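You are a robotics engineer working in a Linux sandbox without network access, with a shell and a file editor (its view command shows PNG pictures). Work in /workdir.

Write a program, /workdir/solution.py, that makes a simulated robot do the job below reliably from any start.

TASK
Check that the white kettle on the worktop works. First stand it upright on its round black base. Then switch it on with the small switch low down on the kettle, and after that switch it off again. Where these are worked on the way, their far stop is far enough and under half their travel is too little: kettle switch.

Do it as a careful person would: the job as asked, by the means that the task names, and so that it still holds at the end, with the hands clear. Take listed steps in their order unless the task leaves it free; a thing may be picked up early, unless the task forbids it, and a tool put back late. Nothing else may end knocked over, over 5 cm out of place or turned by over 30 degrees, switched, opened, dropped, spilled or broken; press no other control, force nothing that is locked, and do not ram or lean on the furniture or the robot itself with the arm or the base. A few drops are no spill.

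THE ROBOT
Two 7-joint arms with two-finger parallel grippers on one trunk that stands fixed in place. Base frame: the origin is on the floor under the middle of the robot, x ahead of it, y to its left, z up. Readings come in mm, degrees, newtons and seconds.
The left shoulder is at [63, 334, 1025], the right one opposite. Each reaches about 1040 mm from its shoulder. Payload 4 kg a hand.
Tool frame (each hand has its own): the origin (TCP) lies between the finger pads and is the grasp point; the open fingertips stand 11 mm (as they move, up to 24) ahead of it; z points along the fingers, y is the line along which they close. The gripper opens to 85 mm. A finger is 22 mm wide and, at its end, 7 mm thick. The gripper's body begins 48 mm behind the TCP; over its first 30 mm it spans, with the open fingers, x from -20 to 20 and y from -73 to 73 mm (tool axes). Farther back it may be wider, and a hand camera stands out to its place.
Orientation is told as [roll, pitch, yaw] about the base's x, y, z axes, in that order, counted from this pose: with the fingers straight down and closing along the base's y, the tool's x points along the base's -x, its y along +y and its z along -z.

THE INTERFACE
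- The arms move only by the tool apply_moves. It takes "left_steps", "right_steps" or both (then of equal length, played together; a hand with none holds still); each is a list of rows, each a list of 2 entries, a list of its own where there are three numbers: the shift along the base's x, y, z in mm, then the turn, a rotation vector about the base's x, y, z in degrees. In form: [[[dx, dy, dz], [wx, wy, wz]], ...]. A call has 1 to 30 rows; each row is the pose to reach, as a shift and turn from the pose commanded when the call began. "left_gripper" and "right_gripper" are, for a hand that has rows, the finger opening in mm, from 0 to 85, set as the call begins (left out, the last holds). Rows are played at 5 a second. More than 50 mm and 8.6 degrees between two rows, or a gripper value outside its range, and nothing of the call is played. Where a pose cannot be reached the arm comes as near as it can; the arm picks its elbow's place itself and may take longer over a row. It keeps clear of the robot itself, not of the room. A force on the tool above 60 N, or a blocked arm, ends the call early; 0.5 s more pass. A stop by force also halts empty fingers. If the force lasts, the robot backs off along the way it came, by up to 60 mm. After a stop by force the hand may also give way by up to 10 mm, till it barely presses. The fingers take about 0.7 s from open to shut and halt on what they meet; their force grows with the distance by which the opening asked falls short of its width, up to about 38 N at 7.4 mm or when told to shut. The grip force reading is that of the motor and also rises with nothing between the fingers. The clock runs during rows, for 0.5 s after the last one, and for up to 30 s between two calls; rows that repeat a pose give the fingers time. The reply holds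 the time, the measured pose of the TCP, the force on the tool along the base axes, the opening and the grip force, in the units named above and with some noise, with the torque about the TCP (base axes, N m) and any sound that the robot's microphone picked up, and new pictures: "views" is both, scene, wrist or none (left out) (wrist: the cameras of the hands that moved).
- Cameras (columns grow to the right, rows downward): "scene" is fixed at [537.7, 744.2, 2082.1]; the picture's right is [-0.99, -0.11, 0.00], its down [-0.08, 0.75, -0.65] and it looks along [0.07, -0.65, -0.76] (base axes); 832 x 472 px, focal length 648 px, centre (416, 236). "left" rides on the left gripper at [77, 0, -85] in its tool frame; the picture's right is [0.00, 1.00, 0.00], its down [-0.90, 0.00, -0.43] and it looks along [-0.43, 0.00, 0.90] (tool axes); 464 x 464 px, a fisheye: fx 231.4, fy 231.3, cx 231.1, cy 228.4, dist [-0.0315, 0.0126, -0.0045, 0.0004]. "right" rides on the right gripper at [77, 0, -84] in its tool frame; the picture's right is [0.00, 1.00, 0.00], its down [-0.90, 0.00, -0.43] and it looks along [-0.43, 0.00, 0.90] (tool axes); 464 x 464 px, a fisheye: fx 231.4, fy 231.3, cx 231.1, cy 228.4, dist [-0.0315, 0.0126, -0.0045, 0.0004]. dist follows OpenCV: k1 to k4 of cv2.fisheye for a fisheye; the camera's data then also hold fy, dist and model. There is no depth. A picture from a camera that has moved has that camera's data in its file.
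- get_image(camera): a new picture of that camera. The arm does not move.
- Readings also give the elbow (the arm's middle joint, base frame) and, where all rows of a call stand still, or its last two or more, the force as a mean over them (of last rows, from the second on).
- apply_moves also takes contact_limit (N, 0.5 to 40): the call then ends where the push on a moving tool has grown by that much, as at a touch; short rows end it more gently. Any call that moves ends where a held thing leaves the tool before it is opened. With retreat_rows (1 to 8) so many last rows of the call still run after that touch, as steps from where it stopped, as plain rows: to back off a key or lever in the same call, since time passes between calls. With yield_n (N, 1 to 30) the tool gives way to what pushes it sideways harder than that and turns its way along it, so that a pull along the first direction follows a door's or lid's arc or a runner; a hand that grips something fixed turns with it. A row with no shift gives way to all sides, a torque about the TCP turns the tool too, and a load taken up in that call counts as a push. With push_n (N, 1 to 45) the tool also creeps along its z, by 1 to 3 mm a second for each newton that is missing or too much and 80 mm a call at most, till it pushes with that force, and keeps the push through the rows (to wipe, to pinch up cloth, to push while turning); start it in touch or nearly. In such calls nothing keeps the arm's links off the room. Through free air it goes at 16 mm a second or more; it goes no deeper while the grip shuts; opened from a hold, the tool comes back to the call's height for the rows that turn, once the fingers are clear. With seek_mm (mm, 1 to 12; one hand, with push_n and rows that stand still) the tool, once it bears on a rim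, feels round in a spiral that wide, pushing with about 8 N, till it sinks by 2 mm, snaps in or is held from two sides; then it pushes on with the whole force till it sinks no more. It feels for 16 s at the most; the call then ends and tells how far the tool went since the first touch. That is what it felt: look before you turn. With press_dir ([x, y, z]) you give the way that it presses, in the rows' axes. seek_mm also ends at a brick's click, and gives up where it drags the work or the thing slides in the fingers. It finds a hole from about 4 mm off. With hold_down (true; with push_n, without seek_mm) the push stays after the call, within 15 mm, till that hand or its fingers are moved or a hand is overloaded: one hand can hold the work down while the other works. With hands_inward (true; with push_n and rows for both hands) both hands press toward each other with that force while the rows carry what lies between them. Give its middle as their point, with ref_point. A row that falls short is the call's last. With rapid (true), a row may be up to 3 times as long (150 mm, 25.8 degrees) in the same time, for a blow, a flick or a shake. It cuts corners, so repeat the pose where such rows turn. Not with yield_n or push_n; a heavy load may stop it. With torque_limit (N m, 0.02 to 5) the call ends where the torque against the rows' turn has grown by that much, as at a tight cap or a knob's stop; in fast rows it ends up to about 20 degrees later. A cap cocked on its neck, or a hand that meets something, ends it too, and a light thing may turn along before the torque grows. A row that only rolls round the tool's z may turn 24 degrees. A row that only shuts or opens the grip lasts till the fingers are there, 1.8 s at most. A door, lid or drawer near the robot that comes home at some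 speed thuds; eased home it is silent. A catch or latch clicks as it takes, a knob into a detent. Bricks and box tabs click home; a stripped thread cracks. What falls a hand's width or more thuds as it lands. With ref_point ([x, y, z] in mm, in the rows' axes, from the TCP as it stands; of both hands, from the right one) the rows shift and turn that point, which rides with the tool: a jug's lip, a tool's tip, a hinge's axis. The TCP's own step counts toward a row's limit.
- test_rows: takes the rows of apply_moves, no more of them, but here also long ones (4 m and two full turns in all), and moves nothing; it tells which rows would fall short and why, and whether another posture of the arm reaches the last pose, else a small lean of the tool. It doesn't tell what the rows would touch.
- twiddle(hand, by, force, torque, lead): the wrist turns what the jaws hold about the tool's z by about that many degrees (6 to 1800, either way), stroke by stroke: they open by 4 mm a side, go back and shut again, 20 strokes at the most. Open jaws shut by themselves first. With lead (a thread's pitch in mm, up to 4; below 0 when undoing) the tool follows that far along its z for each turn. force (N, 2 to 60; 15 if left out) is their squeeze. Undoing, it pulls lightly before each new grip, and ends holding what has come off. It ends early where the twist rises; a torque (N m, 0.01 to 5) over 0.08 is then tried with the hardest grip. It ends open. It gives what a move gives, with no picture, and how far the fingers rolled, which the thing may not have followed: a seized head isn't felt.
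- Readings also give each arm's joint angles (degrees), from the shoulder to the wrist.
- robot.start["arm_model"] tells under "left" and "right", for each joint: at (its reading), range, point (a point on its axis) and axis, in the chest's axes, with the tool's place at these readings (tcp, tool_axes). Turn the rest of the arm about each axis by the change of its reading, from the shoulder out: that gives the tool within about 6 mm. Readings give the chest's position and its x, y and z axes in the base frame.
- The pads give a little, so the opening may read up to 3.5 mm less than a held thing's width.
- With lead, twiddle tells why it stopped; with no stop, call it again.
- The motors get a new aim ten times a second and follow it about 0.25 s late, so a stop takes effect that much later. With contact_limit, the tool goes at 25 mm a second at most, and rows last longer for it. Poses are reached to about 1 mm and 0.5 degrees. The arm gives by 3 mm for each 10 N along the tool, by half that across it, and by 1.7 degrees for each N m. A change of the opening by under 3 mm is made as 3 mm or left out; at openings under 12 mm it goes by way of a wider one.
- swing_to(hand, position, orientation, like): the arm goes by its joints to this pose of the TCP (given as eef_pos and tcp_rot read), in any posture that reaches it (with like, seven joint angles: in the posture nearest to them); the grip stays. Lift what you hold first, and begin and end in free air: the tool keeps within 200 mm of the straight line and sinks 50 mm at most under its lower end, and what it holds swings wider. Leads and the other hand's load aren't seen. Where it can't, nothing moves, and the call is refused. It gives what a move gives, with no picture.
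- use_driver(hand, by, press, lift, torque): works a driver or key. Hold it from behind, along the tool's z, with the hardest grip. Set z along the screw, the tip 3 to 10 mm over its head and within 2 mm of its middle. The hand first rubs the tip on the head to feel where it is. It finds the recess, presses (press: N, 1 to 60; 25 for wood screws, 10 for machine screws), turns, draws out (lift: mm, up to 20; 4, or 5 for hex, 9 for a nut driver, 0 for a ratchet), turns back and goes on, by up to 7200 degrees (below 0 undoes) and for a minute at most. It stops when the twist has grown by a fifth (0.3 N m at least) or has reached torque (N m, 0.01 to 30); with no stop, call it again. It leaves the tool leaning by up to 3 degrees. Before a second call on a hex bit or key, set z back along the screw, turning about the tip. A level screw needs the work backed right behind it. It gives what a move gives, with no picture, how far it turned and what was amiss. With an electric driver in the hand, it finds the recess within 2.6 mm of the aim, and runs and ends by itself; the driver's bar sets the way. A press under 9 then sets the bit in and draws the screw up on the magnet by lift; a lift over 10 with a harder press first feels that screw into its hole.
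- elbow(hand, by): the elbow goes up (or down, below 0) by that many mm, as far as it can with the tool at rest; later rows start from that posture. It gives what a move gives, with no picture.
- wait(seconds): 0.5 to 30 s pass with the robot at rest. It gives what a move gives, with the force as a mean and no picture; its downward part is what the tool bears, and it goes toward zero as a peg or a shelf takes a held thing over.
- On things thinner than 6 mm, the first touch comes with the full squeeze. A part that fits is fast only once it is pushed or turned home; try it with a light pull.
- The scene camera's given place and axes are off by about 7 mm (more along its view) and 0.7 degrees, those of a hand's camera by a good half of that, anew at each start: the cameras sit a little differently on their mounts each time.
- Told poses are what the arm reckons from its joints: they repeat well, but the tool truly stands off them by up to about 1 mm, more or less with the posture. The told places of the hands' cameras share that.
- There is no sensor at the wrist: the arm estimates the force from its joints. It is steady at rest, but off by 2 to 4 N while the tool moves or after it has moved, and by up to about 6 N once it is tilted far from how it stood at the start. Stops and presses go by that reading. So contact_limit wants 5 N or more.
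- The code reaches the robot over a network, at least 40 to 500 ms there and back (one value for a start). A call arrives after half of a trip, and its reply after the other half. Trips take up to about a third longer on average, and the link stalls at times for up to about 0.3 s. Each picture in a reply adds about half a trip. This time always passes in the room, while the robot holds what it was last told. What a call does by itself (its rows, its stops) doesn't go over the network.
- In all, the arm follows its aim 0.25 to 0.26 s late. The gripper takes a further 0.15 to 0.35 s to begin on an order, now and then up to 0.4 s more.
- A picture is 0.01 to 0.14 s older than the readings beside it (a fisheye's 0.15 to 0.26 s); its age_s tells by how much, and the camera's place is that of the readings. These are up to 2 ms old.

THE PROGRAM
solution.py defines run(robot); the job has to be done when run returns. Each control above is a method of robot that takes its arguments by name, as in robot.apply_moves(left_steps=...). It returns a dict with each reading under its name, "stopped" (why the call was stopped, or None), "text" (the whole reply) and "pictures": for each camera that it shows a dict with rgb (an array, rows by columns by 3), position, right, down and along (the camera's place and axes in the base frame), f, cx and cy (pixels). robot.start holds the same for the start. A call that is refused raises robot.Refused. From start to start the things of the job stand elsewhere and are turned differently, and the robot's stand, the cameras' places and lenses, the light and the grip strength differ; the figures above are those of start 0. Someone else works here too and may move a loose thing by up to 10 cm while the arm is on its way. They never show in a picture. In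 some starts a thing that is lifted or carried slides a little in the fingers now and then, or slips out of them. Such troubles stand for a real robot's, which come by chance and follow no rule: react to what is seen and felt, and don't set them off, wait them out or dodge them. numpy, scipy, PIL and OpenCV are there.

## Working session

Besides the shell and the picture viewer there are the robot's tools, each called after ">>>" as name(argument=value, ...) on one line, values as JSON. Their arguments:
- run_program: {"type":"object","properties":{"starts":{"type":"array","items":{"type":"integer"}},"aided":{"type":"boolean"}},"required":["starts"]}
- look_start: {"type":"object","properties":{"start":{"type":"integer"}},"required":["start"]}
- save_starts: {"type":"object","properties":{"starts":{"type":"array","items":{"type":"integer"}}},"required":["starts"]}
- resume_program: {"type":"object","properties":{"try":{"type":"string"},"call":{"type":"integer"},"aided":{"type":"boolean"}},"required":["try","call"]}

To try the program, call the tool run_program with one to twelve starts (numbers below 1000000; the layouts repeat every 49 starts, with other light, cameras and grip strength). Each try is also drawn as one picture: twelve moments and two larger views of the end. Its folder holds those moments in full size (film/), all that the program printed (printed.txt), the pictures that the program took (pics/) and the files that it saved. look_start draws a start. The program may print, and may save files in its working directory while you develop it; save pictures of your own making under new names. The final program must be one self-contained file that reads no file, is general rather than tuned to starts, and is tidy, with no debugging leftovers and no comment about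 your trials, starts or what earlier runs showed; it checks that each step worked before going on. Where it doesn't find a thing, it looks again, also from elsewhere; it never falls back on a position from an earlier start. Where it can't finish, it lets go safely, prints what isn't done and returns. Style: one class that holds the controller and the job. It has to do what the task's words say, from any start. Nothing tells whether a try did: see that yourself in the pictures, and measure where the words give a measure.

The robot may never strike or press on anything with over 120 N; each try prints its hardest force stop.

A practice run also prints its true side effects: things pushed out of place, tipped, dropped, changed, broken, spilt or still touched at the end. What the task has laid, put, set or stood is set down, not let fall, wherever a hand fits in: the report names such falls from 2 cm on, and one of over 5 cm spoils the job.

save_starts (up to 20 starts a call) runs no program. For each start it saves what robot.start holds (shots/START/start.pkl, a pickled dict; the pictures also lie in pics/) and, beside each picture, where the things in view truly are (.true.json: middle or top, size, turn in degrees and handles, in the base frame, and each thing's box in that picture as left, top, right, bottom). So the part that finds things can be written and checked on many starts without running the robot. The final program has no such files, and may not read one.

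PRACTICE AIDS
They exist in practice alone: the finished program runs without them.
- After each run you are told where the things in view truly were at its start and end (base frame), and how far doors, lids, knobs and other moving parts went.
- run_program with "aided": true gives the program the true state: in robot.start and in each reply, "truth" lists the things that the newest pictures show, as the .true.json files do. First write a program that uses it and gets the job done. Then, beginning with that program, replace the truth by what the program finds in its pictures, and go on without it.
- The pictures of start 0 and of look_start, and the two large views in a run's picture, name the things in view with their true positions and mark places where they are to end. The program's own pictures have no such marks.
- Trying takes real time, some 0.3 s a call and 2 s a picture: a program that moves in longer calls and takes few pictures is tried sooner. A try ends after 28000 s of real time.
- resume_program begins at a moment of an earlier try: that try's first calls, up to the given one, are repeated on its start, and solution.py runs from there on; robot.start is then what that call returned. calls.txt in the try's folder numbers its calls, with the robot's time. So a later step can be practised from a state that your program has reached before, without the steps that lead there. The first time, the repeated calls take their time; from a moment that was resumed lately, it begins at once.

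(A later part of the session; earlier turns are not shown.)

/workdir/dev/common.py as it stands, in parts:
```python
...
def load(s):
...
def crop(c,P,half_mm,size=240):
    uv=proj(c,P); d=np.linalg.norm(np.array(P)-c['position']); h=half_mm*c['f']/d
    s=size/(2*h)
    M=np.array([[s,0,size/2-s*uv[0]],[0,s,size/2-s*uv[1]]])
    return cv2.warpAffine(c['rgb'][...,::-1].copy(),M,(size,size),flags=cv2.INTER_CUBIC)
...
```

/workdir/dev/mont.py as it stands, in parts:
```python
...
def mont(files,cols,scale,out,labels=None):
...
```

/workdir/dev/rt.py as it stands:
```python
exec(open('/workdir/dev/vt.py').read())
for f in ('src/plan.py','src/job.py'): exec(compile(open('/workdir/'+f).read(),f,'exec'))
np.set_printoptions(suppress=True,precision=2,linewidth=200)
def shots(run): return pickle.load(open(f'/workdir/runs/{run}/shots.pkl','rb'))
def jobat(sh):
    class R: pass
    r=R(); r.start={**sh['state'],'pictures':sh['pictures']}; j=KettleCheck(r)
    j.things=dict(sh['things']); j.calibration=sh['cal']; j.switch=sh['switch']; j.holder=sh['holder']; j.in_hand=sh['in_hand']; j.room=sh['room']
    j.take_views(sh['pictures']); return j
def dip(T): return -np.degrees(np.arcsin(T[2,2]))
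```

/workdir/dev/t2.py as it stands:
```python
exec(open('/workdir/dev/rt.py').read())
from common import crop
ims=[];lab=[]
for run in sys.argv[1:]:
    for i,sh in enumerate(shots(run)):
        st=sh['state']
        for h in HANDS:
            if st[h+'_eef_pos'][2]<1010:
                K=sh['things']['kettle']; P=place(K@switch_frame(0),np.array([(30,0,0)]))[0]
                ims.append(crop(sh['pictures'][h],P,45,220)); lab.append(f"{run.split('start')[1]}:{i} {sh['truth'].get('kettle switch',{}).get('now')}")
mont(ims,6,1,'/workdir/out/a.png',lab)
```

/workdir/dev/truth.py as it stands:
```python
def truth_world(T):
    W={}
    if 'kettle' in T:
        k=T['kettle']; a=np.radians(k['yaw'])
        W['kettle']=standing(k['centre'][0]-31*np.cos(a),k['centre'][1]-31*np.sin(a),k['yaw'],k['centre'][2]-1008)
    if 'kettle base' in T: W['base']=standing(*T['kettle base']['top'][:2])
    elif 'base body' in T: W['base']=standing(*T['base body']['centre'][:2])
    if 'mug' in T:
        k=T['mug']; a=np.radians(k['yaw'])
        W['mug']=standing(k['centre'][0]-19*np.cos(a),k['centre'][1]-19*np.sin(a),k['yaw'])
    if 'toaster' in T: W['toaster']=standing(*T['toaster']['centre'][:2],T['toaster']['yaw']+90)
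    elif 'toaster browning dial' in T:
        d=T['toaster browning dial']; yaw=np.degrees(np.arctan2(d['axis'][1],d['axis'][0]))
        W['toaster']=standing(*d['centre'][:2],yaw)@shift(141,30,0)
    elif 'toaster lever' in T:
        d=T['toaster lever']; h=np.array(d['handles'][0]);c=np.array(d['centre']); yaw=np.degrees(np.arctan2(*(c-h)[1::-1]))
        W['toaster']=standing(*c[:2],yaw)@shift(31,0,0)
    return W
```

```bash
cd /workdir && ls runs/020_start15 runs/020_start0; grep -v spot runs/020_start15/log.txt | cut -c1-170 | head -230
```

```text
runs/020_start0:
calls.txt
film.png
log.txt
printed.txt
solution.py

runs/020_start15:
calls.txt
film.png
log.txt
printed.txt
solution.py
   0.0 LOOK0 k q0.90 [601.8   4.5 910.4] y162 t0.5 err[ 3.4 -1.9  0.4 -0.4] ; b q0.82 [907.6 184.1 910.7] y0 t0.2 err[ 2.6 -4.9  0.7  0. ] tt0 0.9s
   7.6   swing l 0 [ 469  290 1290] F [1.4, -0.3, -0.4] g 85.3 q [-12  -4   2  76 -25  84  45] s-0   
  19.8   swing r 0 [ 470 -290 1290] F [-0.2, 0.6, 1.4] g 85.3 q [  0  -1  28  83 -49  89  79] s1  ('like', array([-29,   0,   0,  83, -49,  90,  79])) 
  19.8 LOOK1 k q0.93 [600.9   6.1 910.3] y162 t0.4 err[ 2.4 -0.4  0.3 -0.1] ; b q0.85 [906.2 188.8 910.9] y-0 t0.4 err[ 1.2 -0.2  0.9  0. ] tt0 0.2s
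  19.8 PLAN left turn 20 lean 0 [ -55.   16. -122.   79.   37.   78.  136.] []
  29.6   swing l 0 [ 456  114 1233] F [0.3, 0.0, -0.1] g 85.3 q [-39  12 -89  77  25  78 120] s-22  ('like', array([-47,  12, -98,  78,  25,  79, 118])) 
  31.7   swing l 0 [ 435   77 1290] F [0.4, -1.5, -0.4] g 85.3 q [ -48   16 -114   77   38   77  137] s-32  ('like', array([ -55,   16, -122,   79,   37,   78,  136])) 
  31.7 LOOK2 k q0.90 [601.    5.6 910.2] y162 t0.2 err[ 2.5 -0.8  0.2 -0.3] ; b q0.87 [906.5 188.3 910.6] y-0 t0.3 err[ 1.5 -0.7  0.6  0. ] tt0 0.1s
  41.7   apply l 7 [ 487   43 1130] F [-0.4, 0.1, -0.4] g 50.4 q [ -6  28 -74  78  42  80 133] s-38   
  41.7 LOOK3 k q0.90 [600.1   5.9 911. ] y162 t0.1 err[ 1.6 -0.6  1.  -0.4] ; b q0.88 [905.8 188.5 911.2] y-0 t0.2 err[ 0.8 -0.5  1.2  0. ] tt0 0.1s
  46.4   apply l 3 [ 501   38 1090] F [-0.5, -0.9, -0.9] g 50.4 q [ -5  31 -72  81  44  75 132] s-39   
  48.5   apply l 3 [ 501   39 1090] F [-0.4, 2.1, -1.2] g 23.8 q [ -5  31 -72  81  44  75 132] s-39   
  51.6   apply l 6 [ 495    3 1090] F [-2.0, -1.3, 0.1] g 23.8 q [ 12  33 -60  73  46  83 109] s-36   
  54.5   apply l 3 [ 496    2 1090] F [1.6, -0.3, -0.3] g 50.4 q [ 12  33 -60  73  47  83 109] s-36   
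  63.9   apply l 10 [ 435   38 1290] F [0.4, -0.6, -1.8] g 50.4 q [ -8   9 -71  68  32  82 119] s-16   
  63.9 LOOK4 k q0.89 [601.5   4.5 910.4] y-179 t0.1 err[ 2.5 -0.1  0.4  0.1] ; b q0.87 [906.5 188.5 910.6] y-0 t0.3 err[ 1.5 -0.5  0.6  0. ] tt0 0.1s
  63.9 PLAN left carry to -179 n16 True [ 24.  18. -63. 109. -74. -94.  64.] [-20, -20, -20, -20, -20, -20, -20, -20, -20, -20, -20, -20, -20, -20, -20, -20]
  63.9 REFUSED swing_to it found no way there; nothing moved left [-23.  15. -81.  81.  -9. -24.  70.] from [array([ -8.,   9., -71.,  68.,  32.,  82., 119.]), array([ -0
  63.9 REFUSED swing_to it found no way there; nothing moved left [ 13.   1. -55.  90.   2. -21. 104.] from [array([ -8.,   9., -71.,  68.,  32.,  82., 119.]), array([ -0
  73.8   swing l 0 [ 646    9 1655] F [0.6, -1.2, -2.5] g 50.4 q [-17  24 -69  54  -7   4 125] s-38  ('like', array([-20,  22, -70,  56, -13,   4, 130])) 
  79.8   swing l 0 [ 468    2 1290] F [0.4, 0.0, -1.7] g 50.4 q [ 26  19 -60 108 -73 -94  64] s-20   
  79.8 LOOK5 k q0.89 [601.4   4.9 910.3] y-179 t0.2 err[2.4 0.4 0.3 0.3] ; b q0.86 [906.1 188.5 910.7] y-0 t0.2 err[ 1.1 -0.5  0.7  0. ] tt0 0.1s
  92.0   apply l 9 [ 467    2 1063] F [0.5, -0.9, -1.2] g 50.4 q [  54   41  -27  125  -71 -102   22] s-17   
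  92.0 LOOK6 k q0.87 [600.6   4.2 910.5] y-179 t0.2 err[ 1.6 -0.3  0.5 -0. ] ; b q0.88 [905.7 188.3 910.7] y-0 t0.2 err[ 0.7 -0.7  0.7  0. ] tt0 0.1s
  96.7   apply l 3 [ 513    4 1063] F [-0.1, 0.1, -1.3] g 50.4 q [ 49  41 -24 122 -65 -96  24] s-15   
  98.8   apply l 3 [ 513    3 1064] F [0.2, -0.6, -0.5] g 23.0 q [ 50  40 -24 122 -65 -96  24] s-15   
 100.1   elbow l 0 [ 512    3 1064] F [0.0, -0.4, -0.4] g 23.0 q [ 47  41 -27 122 -64 -98  25] s-18   
 101.8   apply l 3 [ 514    2 1099] F [0.8, -0.9, -14.8] g 23.0 q [ 45  35 -30 120 -66 -94  32] s-17 t24  
 101.8 LOOK7 k q0.81 [599.7   3.8 942.7] y-179 t0.9 err[-0.3 -1.3 -0.3 -0.8] ; b q0.86 [905.7 189.3 911.2] y-0 t0.2 err[0.7 0.3 1.2 0. ] tt1 0.1s
 105.4   elbow l 0 [ 514    3 1098] F [0.6, -0.1, -14.7] g 23.0 q [ 44  36 -31 120 -65 -96  32] s-18 t23  
 107.7   apply l 3 [ 546   -7 1102] F [1.4, -0.6, -14.9] g 23.0 q [ 41  38 -31 116 -62 -93  35] s-19 t31  
 110.0   apply l 3 [ 581  -14 1102] F [-0.3, -1.4, -14.6] g 23.0 q [ 39  39 -29 112 -59 -89  38] s-18 t37  
 111.4   apply l 2 [ 600   -4 1102] F [1.2, -0.9, -14.3] g 23.0 q [ 35  39 -30 112 -56 -87  37] s-18 t37  
 112.7   apply l 2 [ 621    9 1102] F [0.2, -0.7, -15.4] g 23.0 q [ 33  39 -28 112 -54 -84  37] s-17 t36  
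 115.0   apply l 2 [ 641   21 1102] F [0.5, -1.4, -15.1] g 23.0 q [ 31  39 -27 110 -52 -82  37] s-17 t36  
 115.0 LOOK8 k q0.83 [726.6  23.8 946.5] y-178 t0.9 err[ 0.6 -0.3 -0.5 -0.5] ; b q0.87 [906.  188.6 910.2] y-0 t0.2 err[ 1.  -0.4  0.2  0. ] tt1 0.1s
 118.5   elbow l 0 [ 641   21 1103] F [0.0, -1.4, -15.7] g 23.0 q [ 30  39 -28 110 -52 -82  37] s-17 t36  
 120.5   apply l 2 [ 661   32 1102] F [1.0, 0.6, -15.1] g 23.0 q [ 26  41 -30 110 -47 -82  38] s-19 t38  
 121.8   apply l 2 [ 682   46 1102] F [0.6, -1.4, -15.4] g 23.0 q [ 23  41 -29 109 -45 -79  37] s-19 t34  
 123.9   apply l 2 [ 702   58 1102] F [1.8, -1.0, -16.0] g 23.0 q [ 21  41 -28 107 -43 -77  37] s-18 t30  
 125.5   apply l 3 [ 708   92 1102] F [-0.2, -0.9, -14.9] g 23.0 q [ 17  40 -27 110 -39 -76  34] s-17 t29  
 126.8   apply l 2 [ 730  104 1102] F [-0.1, 0.1, -14.9] g 23.0 q [ 15  40 -26 109 -36 -72  34] s-17 t27  
 126.8 LOOK9 k q0.85 [818.5 106.  947.4] y-179 t0.1 err[1.5 0.5 0.4 0.1] ; b q0.80 [906.3 189.  910.2] y-0 t0.3 err[1.3 0.  0.2 0. ] tt1 0.1s
 130.3   elbow l 0 [ 730  104 1102] F [0.0, 0.1, -15.3] g 23.0 q [ 14  40 -27 108 -36 -72  34] s-17 t28  
 131.7   apply l 2 [ 749  117 1102] F [0.8, -0.6, -14.5] g 23.0 q [ 10  42 -30 107 -34 -71  36] s-20 t26  
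 134.0   apply l 3 [ 758  150 1103] F [0.7, -0.7, -15.2] g 23.0 q [  6  41 -28 108 -30 -69  33] s-18 t26  
 135.5   apply l 2 [ 776  162 1102] F [-1.0, -1.6, -14.0] g 23.0 q [  4  42 -28 106 -27 -66  33] s-19 t23  
 136.8   apply l 2 [ 798  175 1102] F [-1.4, -1.6, -14.3] g 23.0 q [  3  43 -27 103 -25 -64  32] s-18 t17  
 138.3   apply l 2 [ 817  188 1102] F [0.0, -0.2, -14.2] g 23.0 q [  2  44 -26 100 -24 -61  32] s-18 t11  
 138.3 LOOK10 k q0.86 [904.8 188.2 947.7] y-179 t0.2 err[1.8 0.7 0.7 0.3] ; b q0.82 [940.9 193.8 910.4] y0 t0.1 err[ 1.9 -0.2  0.4  0. ] tt1 0.2s
 138.3 SETBACK RuntimeError: the kettle does not come to rest over its base
 141.8   apply l 2 [ 799  176 1102] F [0.7, -0.5, -14.6] g 23.0 q [  3  43 -27 102 -26 -64  33] s-19 t16  
 143.2   apply l 2 [ 778  164 1103] F [-0.2, -0.7, -15.2] g 23.0 q [  4  42 -28 106 -28 -67  33] s-18 t22  
 144.5   apply l 2 [ 758  151 1103] F [0.1, -1.6, -14.4] g 23.0 q [  6  41 -28 108 -29 -70  33] s-18 t24  
 146.1   apply l 3 [ 750  119 1103] F [1.2, -0.7, -15.3] g 23.0 q [ 10  42 -29 107 -33 -72  36] s-19 t26  
 148.1   apply l 2 [ 730  104 1102] F [1.3, -0.8, -15.5] g 23.0 q [ 13  42 -30 108 -35 -75  36] s-20 t29  
 149.4   apply l 2 [ 709   94 1102] F [1.0, -0.8, -15.5] g 23.0 q [ 15  41 -30 110 -38 -78  36] s-20 t32  
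 153.7   apply l 21 [ 709   94 1064] F [0.1, -1.0, -6.8] g 23.0 q [ 16  46 -29 111 -35 -83  32] s-21   stopped in row 17 (left hand): the force on the tool changed by as 
 157.2   apply l 3 [ 709   93 1060] F [1.4, -0.7, -1.1] g 50.0 q [ 16  47 -29 111 -35 -83  32] s-21   
 169.1   apply l 11 [ 664   92 1290] F [-0.3, -0.4, -2.5] g 50.0 q [ 11  19 -37 103 -58 -60  57] s-13   
 177.1   swing l 0 [ 470  290 1290] F [1.8, -0.5, -0.7] g 50.0 q [ -4  -8   1  79 -15  76  24] s-0   
 179.2   apply l 3 [ 470  290 1290] F [1.9, -0.4, -0.6] g 85.3 q [ -4  -8   1  79 -15  76  24] s-0   
 181.5   swing r 0 [ 470 -290 1290] F [0.2, 0.8, 0.8] g 85.3 q [  5   0  23  72 -31  92  60] s-0  ('like', array([-17,   1,   0,  71, -31,  91,  59])) 
 181.5 LOOK11 k q0.89 [797.5  97.  910.2] y-179 t0.4 err[ 2.5 -0.5  0.2  0.3] ; b q0.81 [940.5 192.9 910.2] y0 t0.1 err[ 1.5 -1.1  0.2  0. ] tt0 0.1s
 181.5 PLAN left turn 20 lean 0 [ 29.  15.  -0.  61.  18.  64. 146.] []
 191.8   swing l 0 [ 634  111 1290] F [-0.7, -0.2, -1.9] g 85.3 q [ 27  15  -3  60  19  65 146] s-1   
 191.8 LOOK12 k q0.89 [797.6  97.2 910.7] y-179 t0.1 err[ 2.6 -0.3  0.7  0.1] ; b q0.82 [941.2 193.2 910.6] y0 t0.2 err[ 2.2 -0.8  0.6  0. ] tt0 0.1s
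 201.7   apply l 7 [ 678   96 1128] F [-0.9, -1.2, 0.2] g 50.0 q [ 26  29  -2  60  16  64 148] s-1   
 201.7 LOOK13 k q0.89 [796.5  96.8 911.3] y-179 t0.1 err[ 1.5 -0.7  1.3 -0. ] ; b q0.83 [940.2 192.9 911. ] y0 t0.1 err[ 1.2 -1.1  1.   0. ] tt0 0.1s
 206.4   apply l 3 [ 701   96 1090] F [-0.4, 0.0, -0.4] g 50.0 q [ 25  33  -2  61  17  60 148] s-1   
 208.4   apply l 3 [ 701   96 1091] F [-0.1, -0.2, -0.5] g 23.8 q [ 25  33  -2  61  17  60 148] s-1   
 210.7   apply l 6 [ 707   63 1090] F [-1.3, 0.1, -0.7] g 23.8 q [ 35  42   6  44  20  76 126] s4   
 212.8   apply l 3 [ 707   63 1090] F [-0.2, -0.4, -0.7] g 50.4 q [ 35  42   6  44  20  76 126] s4   
 222.2   apply l 9 [ 645   73 1291] F [-0.5, -0.4, -0.7] g 50.4 q [ 39  27   6  39  24  83 126] s4   
 222.2 LOOK14 k q0.91 [797.2  95.8 910.5] y-160 t0.1 err[ 2.2 -0.3  0.5 -0.6] ; b q0.81 [941.1 193.3 910.3] y0 t0.2 err[ 2.1 -0.7  0.3  0. ] tt0 0.1s
 222.2 PLAN left carry to -160 n8 True [  78.   36.   48.   79. -105.  -50.   72.] [30, 30, 30, 30, 30, 40, 40, 40]
 230.8   swing l 0 [ 686 -231 1354] F [0.9, -0.7, -1.4] g 50.4 q [ 34  32 -11  64  20  -6  80] s-7   
 238.0   swing l 0 [ 673   50 1290] F [-0.5, -0.8, -0.6] g 50.4 q [  76   34   44   81 -102  -52   71] s26   
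 239.3   elbow l 0 [ 673   50 1290] F [0.0, -1.0, 0.3] g 50.4 q [  78   35   49   81 -104  -50   72] s29   
 239.3 LOOK15 k q0.93 [796.9  95.6 910.2] y-160 t0.0 err[ 2.  -0.5  0.2 -0.6] ; b q0.79 [940.6 192.9 910.4] y0 t0.2 err[ 1.6 -1.1  0.4  0. ] tt0 0.1s
 251.4   apply l 9 [ 672   49 1063] F [1.2, -0.8, -0.5] g 50.4 q [ 79  56  50  96 -95 -46  33] s40   
 251.4 LOOK16 k q0.91 [796.4  95.1 910.6] y-160 t0.1 err[ 1.4 -1.   0.6 -0.6] ; b q0.78 [940.1 192.7 910.6] y0 t0.2 err[ 1.1 -1.3  0.6  0. ] tt0 0.1s
 256.1   apply l 3 [ 714   65 1063] F [0.2, -1.2, -1.2] g 50.4 q [ 73  58  49  92 -94 -43  34] s40   
 258.2   apply l 3 [ 713   65 1064] F [0.2, -0.4, -0.5] g 23.0 q [ 74  58  50  92 -94 -43  34] s40   
 259.7   elbow l 0 [ 713   65 1064] F [-0.2, -0.3, -0.7] g 22.7 q [ 69  54  40  91 -88 -50  34] s32   
 262.1   apply l 3 [ 714   65 1100] F [-1.2, 0.7, -14.4] g 22.7 q [ 69  50  40  90 -90 -49  39] s30 t44  
 262.1 LOOK17 k q0.84 [796.4  95.3 943.6] y-159 t0.9 err[ 0.5 -0.8  0.6 -0.1] ; b q0.79 [940.6 193.2 910.5] y0 t0.2 err[ 1.6 -0.8  0.5  0. ] tt1 0.1s
 266.2   apply l 2 [ 734   79 1103] F [-0.4, -1.5, -15.1] g 22.7 q [ 66  51  41  90 -85 -47  36] s31 t34  
 267.5   apply l 2 [ 754   93 1102] F [-1.2, 0.6, -14.7] g 22.7 q [ 64  52  41  89 -85 -45  36] s31 t34  
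 268.8   apply l 2 [ 775  106 1102] F [-0.1, -1.1, -13.9] g 22.7 q [ 61  52  42  87 -83 -44  35] s32 t32  
 270.1   apply l 2 [ 795  120 1102] F [0.4, -1.6, -15.5] g 22.7 q [ 58  53  42  85 -81 -42  35] s33 t29  
 272.1   apply l 2 [ 815  134 1103] F [0.0, -0.7, -16.2] g 22.7 q [ 55  54  42  83 -79 -40  33] s33 t26  
 272.1 LOOK18 k q0.87 [899.5 165.6 948.6] y-160 t0.3 err[2.4 1.  0.6 0.4] ; b q0.82 [940.8 193.5 910. ] y-0 t0.0 err[ 1.8 -0.5 -0.   0. ] tt0 0.1s
 275.8   elbow l 0 [ 815  134 1103] F [0.0, -0.7, -16.1] g 22.7 q [ 55  54  42  83 -79 -40  33] s33 t26  
 277.3   apply l 2 [ 837  148 1102] F [-0.5, -0.9, -14.0] g 22.7 q [ 52  55  42  80 -78 -38  32] s34 t25  
 278.9   elbow l 0 [ 837  148 1102] F [-0.6, -1.0, -14.0] g 22.7 q [ 52  55  42  81 -78 -38  32] s34 t25  
 280.9   apply l 2 [ 857  164 1102] F [0.8, 0.2, -14.8] g 22.7 q [ 52  58  48  78 -82 -32  33] s39 t25  
 280.9 LOOK19 k q0.86 [939.8 191.8 946.5] y-159 t1.1 err[ 1.8 -1.4  0.5 -0.5] ; b q0.83 [960.3 195.4 909.9] y-0 t0.1 err[21.3  1.4 -0.1  0. ] tt1 0.2s
 285.8   apply l 2 [ 877  165 1098] F [-0.5, -0.5, -13.6] g 22.7 q [ 50  60  47  74 -82 -32  34] s40 t15  
 285.8 LOOK20 k q0.85 [960.1 195.  943.7] y-160 t0.2 err[1.  0.4 0.7 0.2] ; b q0.81 [960.4 195.4 909.9] y-0 t0.0 err[21.4  1.4 -0.1  0. ] tt0 0.1s
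 290.6   apply l 21 [ 877  164 1085] F [-0.9, -3.0, -8.8] g 22.7 q [ 50  62  48  74 -80 -33  30] s41   stopped in row 9 (left hand): the force on the tool changed by as m
 293.1   apply l 3 [ 876  164 1088] F [-2.6, 0.1, -1.3] g 50.0 q [ 50  62  48  75 -79 -33  29] s41   
 304.8   apply l 11 [ 835  149 1282] F [0.3, -0.9, -1.2] g 50.0 q [  51   42   42   68 -100  -34   70] s30   
 304.8 LOOK21 k q0.93 [963.1 193.8 931.5] y-160 t4.1 err[7.9 3.2 3.5 0.2] ; b q0.81 [962.9 195.5 910.3] y0 t0.1 err[23.9  1.5  0.3  0. ] tt4 0.1s
 304.8 PLAN left switch dip 46 [-11.  26.   0.  62. -53.  47.  79.] []
 312.5   swing l 0 [ 796  293 1290] F [1.9, -0.4, -2.1] g 50.0 q [-12  26  -1  62 -53  47  80] s-0   
 312.5 LOOK22 k q0.94 [962.8 193.8 931.5] y-160 t4.1 err[7.6 3.2 3.5 0.2] ; b q0.84 [962.8 195.4 910.3] y0 t0.1 err[23.8  1.4  0.3  0. ] tt4 0.1s
 327.9   apply l 12 [840 291 988] F [-0.8, -0.4, -0.3] g 50.0 q [ -9  48   0  61 -46  45  76] s0   
 327.9 LOOK23 k q0.89 [962.3 194.  931.3] y-160 t4.1 err[7.2 3.4 3.3 0.2] ; b q0.44 [962.8 195.4 910. ] y0 t0.0 err[23.8  1.4  0.   0. ] tt4 1.1s
 327.9 SWITCH [0.57, 0.48, 0.45] true 0.0
 333.8   apply l 3 [867 272 957] F [-0.6, 0.1, -1.1] g 50.0 q [ -6  53   2  57 -48  44  76] s1   
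 336.0   apply l 3 [867 272 956] F [-0.9, -0.3, -1.3] g 25.9 q [ -6  53   2  57 -48  44  76] s1   
 337.1   apply l 1 [866 272 954] F [-0.1, -1.4, -0.5] g 25.9 q [ -9  53  -4  62 -52  39  84] s-3   
 338.2   apply l 1 [866 272 951] F [1.2, -0.4, 2.0] g 25.9 q [-13  53 -10  65 -57  35  93] s-8   
 340.1   apply l 1 [867 272 946] F [3.7, -2.2, -1.7] g 25.9 q [-16  55 -14  67 -61  32  99] s-12   heard: click
 342.2   apply l 3 [867 272 948] F [0.2, -0.3, -2.1] g 50.4 q [-16  54 -14  67 -61  33  99] s-12   
 344.4   apply l 2 [837 296 966] F [1.0, -0.9, -1.2] g 50.4 q [-24  52 -21  74 -66  32 109] s-16   
 344.4 LOOK24 k q0.89 [962.3 193.6 931.7] y-160 t4.1 err[ 7.2  3.   3.7 -0.2] ; b q0.86 [962.4 195.9 910.3] y-0 t0.1 err[23.4  1.9  0.3  0. ] tt4 0.1s
 344.4 SWITCH [0.14, 0.32, 0.59] true 14.0
 349.9   apply l 3 [867 274 945] F [0.2, -0.2, -2.1] g 50.4 q [-20  56 -19  68 -64  31 106] s-16   
 352.4   apply l 3 [867 273 945] F [-1.1, -0.7, -2.2] g 25.9 q [-20  56 -19  68 -64  31 106] s-16   
 353.5   apply l 1 [867 273 948] F [1.4, -0.5, -2.8] g 25.9 q [-16  54 -13  66 -59  34  97] s-11   
 354.9   apply l 1 [866 273 952] F [1.2, -1.6, -2.5] g 25.9 q [-11  53  -7  62 -53  38  87] s-5   
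 355.9   apply l 1 [866 273 954] F [0.3, -2.6, -2.1] g 25.9 q [ -9  53  -2  59 -50  41  81] s-2   
 357.1   apply l 1 [866 272 958] F [0.5, -2.3, -1.2] g 25.9 q [ -6  53   1  56 -46  44  75] s1   heard: click
 359.0   apply l 3 [866 273 958] F [0.7, -1.1, -0.3] g 50.4 q [ -6  53   1  56 -46  44  75] s1   
 360.2   apply l 2 [841 292 989] F [0.2, 0.1, -0.9] g 50.4 q [ -9  48   0  62 -47  45  77] s0   
 360.2 LOOK25 k q0.90 [962.7 193.2 931.5] y-160 t4.2 err[ 7.6  2.6  3.5 -0.4] ; b q0.85 [962.5 195.9 910. ] y0 t0.0 err[23.5  1.9 -0.   0. ] tt4 0.1s
 360.2 SWITCH [0.68, 0.6, 0.54] true 0.0
 376.1   apply l 14 [ 766  312 1289] F [0.5, -1.4, -2.7] g 50.4 q [-16  23  -3  65 -51  49  80] s-2   
 376.1 LOOK26 k q0.94 [963.2 193.1 931.7] y-160 t4.3 err[ 8.   2.5  3.7 -0.3] ; b q0.85 [962.5 195.5 910.1] y-0 t0.1 err[23.5  1.5  0.1  0. ] tt4 0.1s
```

View /workdir/runs/020_start15/film.png

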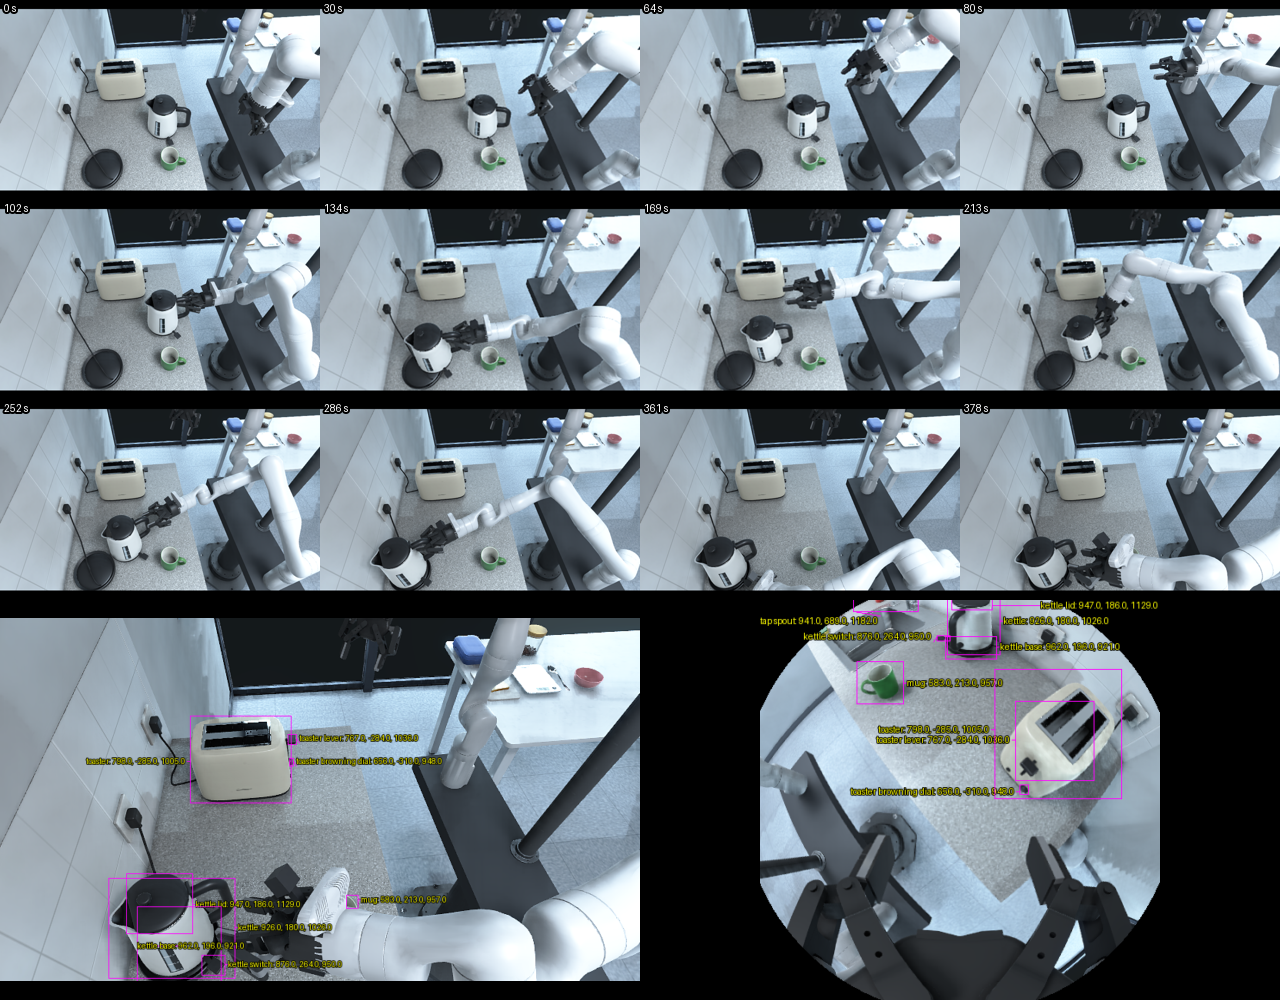

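```bash
cd /workdir && ls runs/*/shots.pkl; ls shots | wc -l; ls shots/15 shots/15/pics; nproc; free -g; cat dev/vt.py dev/feas.py dev/par.sh dev/mont.py; cat runs/020_start15/printed.txt
```

```text
runs/004_start9/shots.pkl
runs/005_start9/shots.pkl
runs/007_start36/shots.pkl
runs/008_start36/shots.pkl
runs/010_start14/shots.pkl
runs/010_start19/shots.pkl
runs/010_start2/shots.pkl
runs/010_start21/shots.pkl
runs/010_start25/shots.pkl
runs/010_start27/shots.pkl
runs/010_start30/shots.pkl
runs/010_start37/shots.pkl
runs/010_start41/shots.pkl
runs/010_start43/shots.pkl
runs/010_start5/shots.pkl
runs/010_start7/shots.pkl
runs/011_start42/shots.pkl
runs/012_start9/shots.pkl
runs/013_start8/shots.pkl
runs/019_start8/shots.pkl
runs/019_start9/shots.pkl
runs/020_start6/shots.pkl
60
shots/15:
pics
start.pkl

shots/15/pics:
000_left.json
000_left.png
000_left.true.json
000_right.json
000_right.png
000_right.true.json
000_scene.json
000_scene.png
000_scene.true.json
2
               total        used        free      shared  buff/cache   available
Mem:               3           0           3           0           0           3
Swap:              0           0           0
import sys,time,pickle,json; sys.path.insert(0,'/workdir/dev')
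from common import load,mont
warn=__import__('warnings'); warn.filterwarnings('ignore')
for f in ('src/geo.py','src/see.py','dev/truth.py'): exec(compile(open('/workdir/'+f).read(),f,'exec'))
def toolpose(s,h):
    T=np.eye(4); T[:3,3]=s[h+'_eef_pos']; T[:3,:3]=Rotation.from_euler('xyz',s[h+'_tcp_rot'],degrees=True).as_matrix()@TOOL_DOWN; return T
def body(s):
    B=[]
    for h in HANDS:
        T=toolpose(s,h); b=hand_balls(s[h+'_finger_gap']); B.append(np.column_stack([place(T,b[:,:3]),b[:,3]]))
        w=T[:3,3]-WRIST_TO_TCP*T[:3,2]; e=np.array(s[h+'_elbow'])
        P=np.concatenate([np.linspace(w,e,8),np.linspace(e,SHOULDER[h],9),np.linspace(SHOULDER[h],SHOULDER[h]-[0,0,280],6)])
        B.append(np.column_stack([P,np.full(len(P),55)]))
    return np.concatenate(B)
def draw(v,things,switch=0,scale=2):
    im=v['lens']['rgb'][...,::-1].copy(); im[v['free']==0]=(im[v['free']==0]*0.7+[60,0,0]).astype(np.uint8)
    im=cv2.resize(im,None,fx=scale,fy=scale,interpolation=cv2.INTER_CUBIC)
    n,P,N=model_edges(v,things,switch); U=pixels(v,local(v['pose'],P))
    for u,nn in zip(U,N):
        a=(u+.5)*scale-.5; cv2.circle(im,tuple((a*8).round().astype(int)),6,(0,0,255),-1,cv2.LINE_AA,3)
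    return im
def mkviews(items,cal):
    V=[]
    for c,p,r in items:
        v=make_view(c,p,cal['mounts'][CAMERAS.index(c)],body(r))
        if c!='scene' and r[c+'_finger_gap']>84: v['open hand']=toolpose(r,c)
        V.append(v)
    return V
def err(A,B):
    d,w=offset(B,A); return np.r_[d,w].round(1)
exec(open('/workdir/dev/vt.py').read()); exec(compile(open('/workdir/src/plan.py').read(),'plan.py','exec'))
import os
Ws=pickle.load(open('/workdir/dev/worlds.pkl','rb'))
def carry_rooms(p,W):
    h=p['hand']; n=len(p['route']); J=np.array([solve_arm(h,T@CARRY_GRASP,s,f)[0] for T,s in zip(p['route'],p['swivels']) for f in (1,-1)]).reshape(n,2,7)
    return 'j%.0f t%.0f h%.0f k%.0f'%(posture_room(h,p['postures'],without(W,'kettle')).min(),load_room(h,J[:,0]).min(),hand_room(arm_pose(h,p['postures'])[0],W).min(),kettle_room(p['route'],without(W,'base')).min())
def sim(s,W,note=''):
    W=dict(W); out=[]; t=time.time(); K=W['kettle']; R=room_of(W); rng=np.random.default_rng(s); seated=False
    for i in range(8):
        p=plan_next({**W,**R},seated)
        if p is None: out.append('FAIL'); break
        if p['do']=='turn':
            g=p['grasp']; out.append(f"turn {p['hand'][0]} {p['angle']:.0f}"+(f" lean{np.degrees(np.arcsin(abs(g[2,1]))):.0f}" if abs(g[2,1])>.01 else '')); W['kettle']=W['kettle']@turn('z',p['angle']+rng.normal()*1.)
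        elif p['do']=='carry':
            E=p['route'][-1]; seated=p['onto base']; r=carry_rooms(p,{**W,**R})
            W['kettle']=seat_of(W['base'],yaw_of(E)) if seated else standing(*E[:2,3],yaw_of(E))
            out.append(f"{'carry' if seated else 'hop'} {p['hand'][0]} {yaw_of(p['route'][0])%360:.0f}>{yaw_of(W['kettle'])%360:.0f} sw{p['swivels'][0]:.0f}>{p['swivels'][-1]:.0f} n{len(p['route'])} {r}")
        else: out.append(f"sw {p['hand'][0]} {p['dip']} {p['room']:.0f}"); break
    else: out.append('LOOP')
    print(s,note,' | '.join(out),'%.0fs'%(time.time()-t),flush=True)
if __name__=='__main__':
    for s in [int(a) for a in sys.argv[1:]] or range(49): sim(s,Ws[s])
#!/bin/sh
# run a script on even and odd layouts side by side
export OMP_NUM_THREADS=1 OPENBLAS_NUM_THREADS=1
python3 $1 $(seq 0 2 48) > /tmp/par0.txt 2>&1 &
python3 $1 $(seq 1 2 48) > /tmp/par1.txt 2>&1
wait; cat /tmp/par0.txt /tmp/par1.txt | sort -n
import sys,cv2,numpy as np
def mont(files,cols,scale,out,labels=None):
    ims=[]
    for i,f in enumerate(files):
        im=cv2.imread(f) if isinstance(f,str) else f
        im=cv2.resize(im,None,fx=scale,fy=scale,interpolation=cv2.INTER_AREA if scale<1 else cv2.INTER_CUBIC)
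        cv2.putText(im,str(labels[i]) if labels else str(i),(5,20),0,0.7,(0,255,255),2)
        ims.append(im)
    h=max(i.shape[0] for i in ims);w=max(i.shape[1] for i in ims)
    rows=(len(ims)+cols-1)//cols
    M=np.zeros((rows*h,cols*w,3),np.uint8)
    for i,im in enumerate(ims): M[i//cols*h:i//cols*h+im.shape[0],i%cols*w:i%cols*w+im.shape[1]]=im
    cv2.imwrite(out,M)
if __name__=='__main__':
    for k in range(3):
        ss=list(range(1+k*16,min(17+k*16,50)))
        mont([f'shots/{s}/pics/000_scene.png' for s in ss],4,0.6,f'out/m{k}.png',ss)
Setback: the kettle does not come to rest over its base
The kettle stands on its base and has been switched on and off.
```

```bash
cd /workdir && cat > dev/t3.py <<'E'
exec(open('/workdir/dev/vt.py').read())
from common import crop
ims=[];lab=[]
for s in map(int,sys.argv[1:]):
    d,T=load(s); W=truth_world(T)
    P=W['base'][:3,3]+[0,0,20]
    im=crop(d['pictures']['scene'],P,170,310); ims.append((255*(im/255.)**.55).astype(np.uint8)); lab.append(s)
mont(ims,5,1,'/workdir/out/a.png',lab)
E
python3 dev/t3.py 0 6 11 14 15 18 19 21 27 35 37 44 5 39 43 7 1 2 3 4
```

```text
(no output)
```

View /workdir/out/a.png

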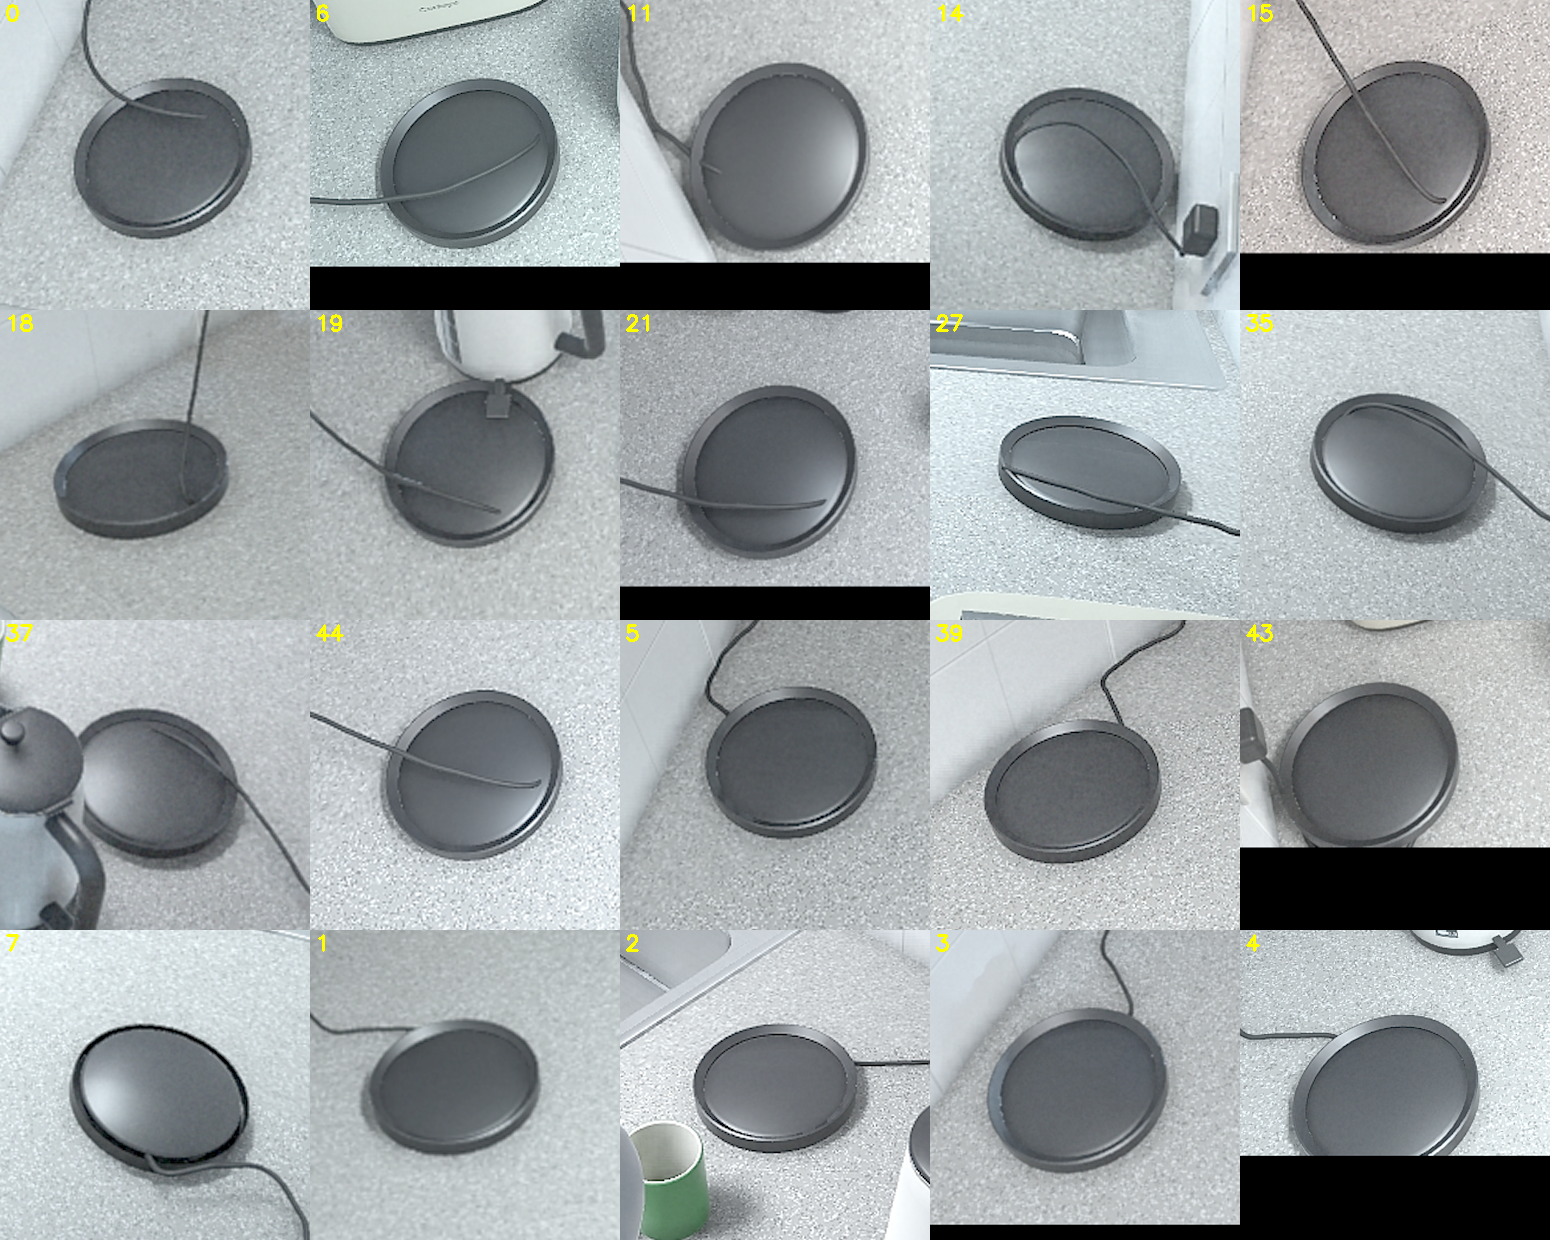

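```bash
cd /workdir && python3 dev/t2.py 020_start6 019_start8 019_start9
```

```text
(no output)
```

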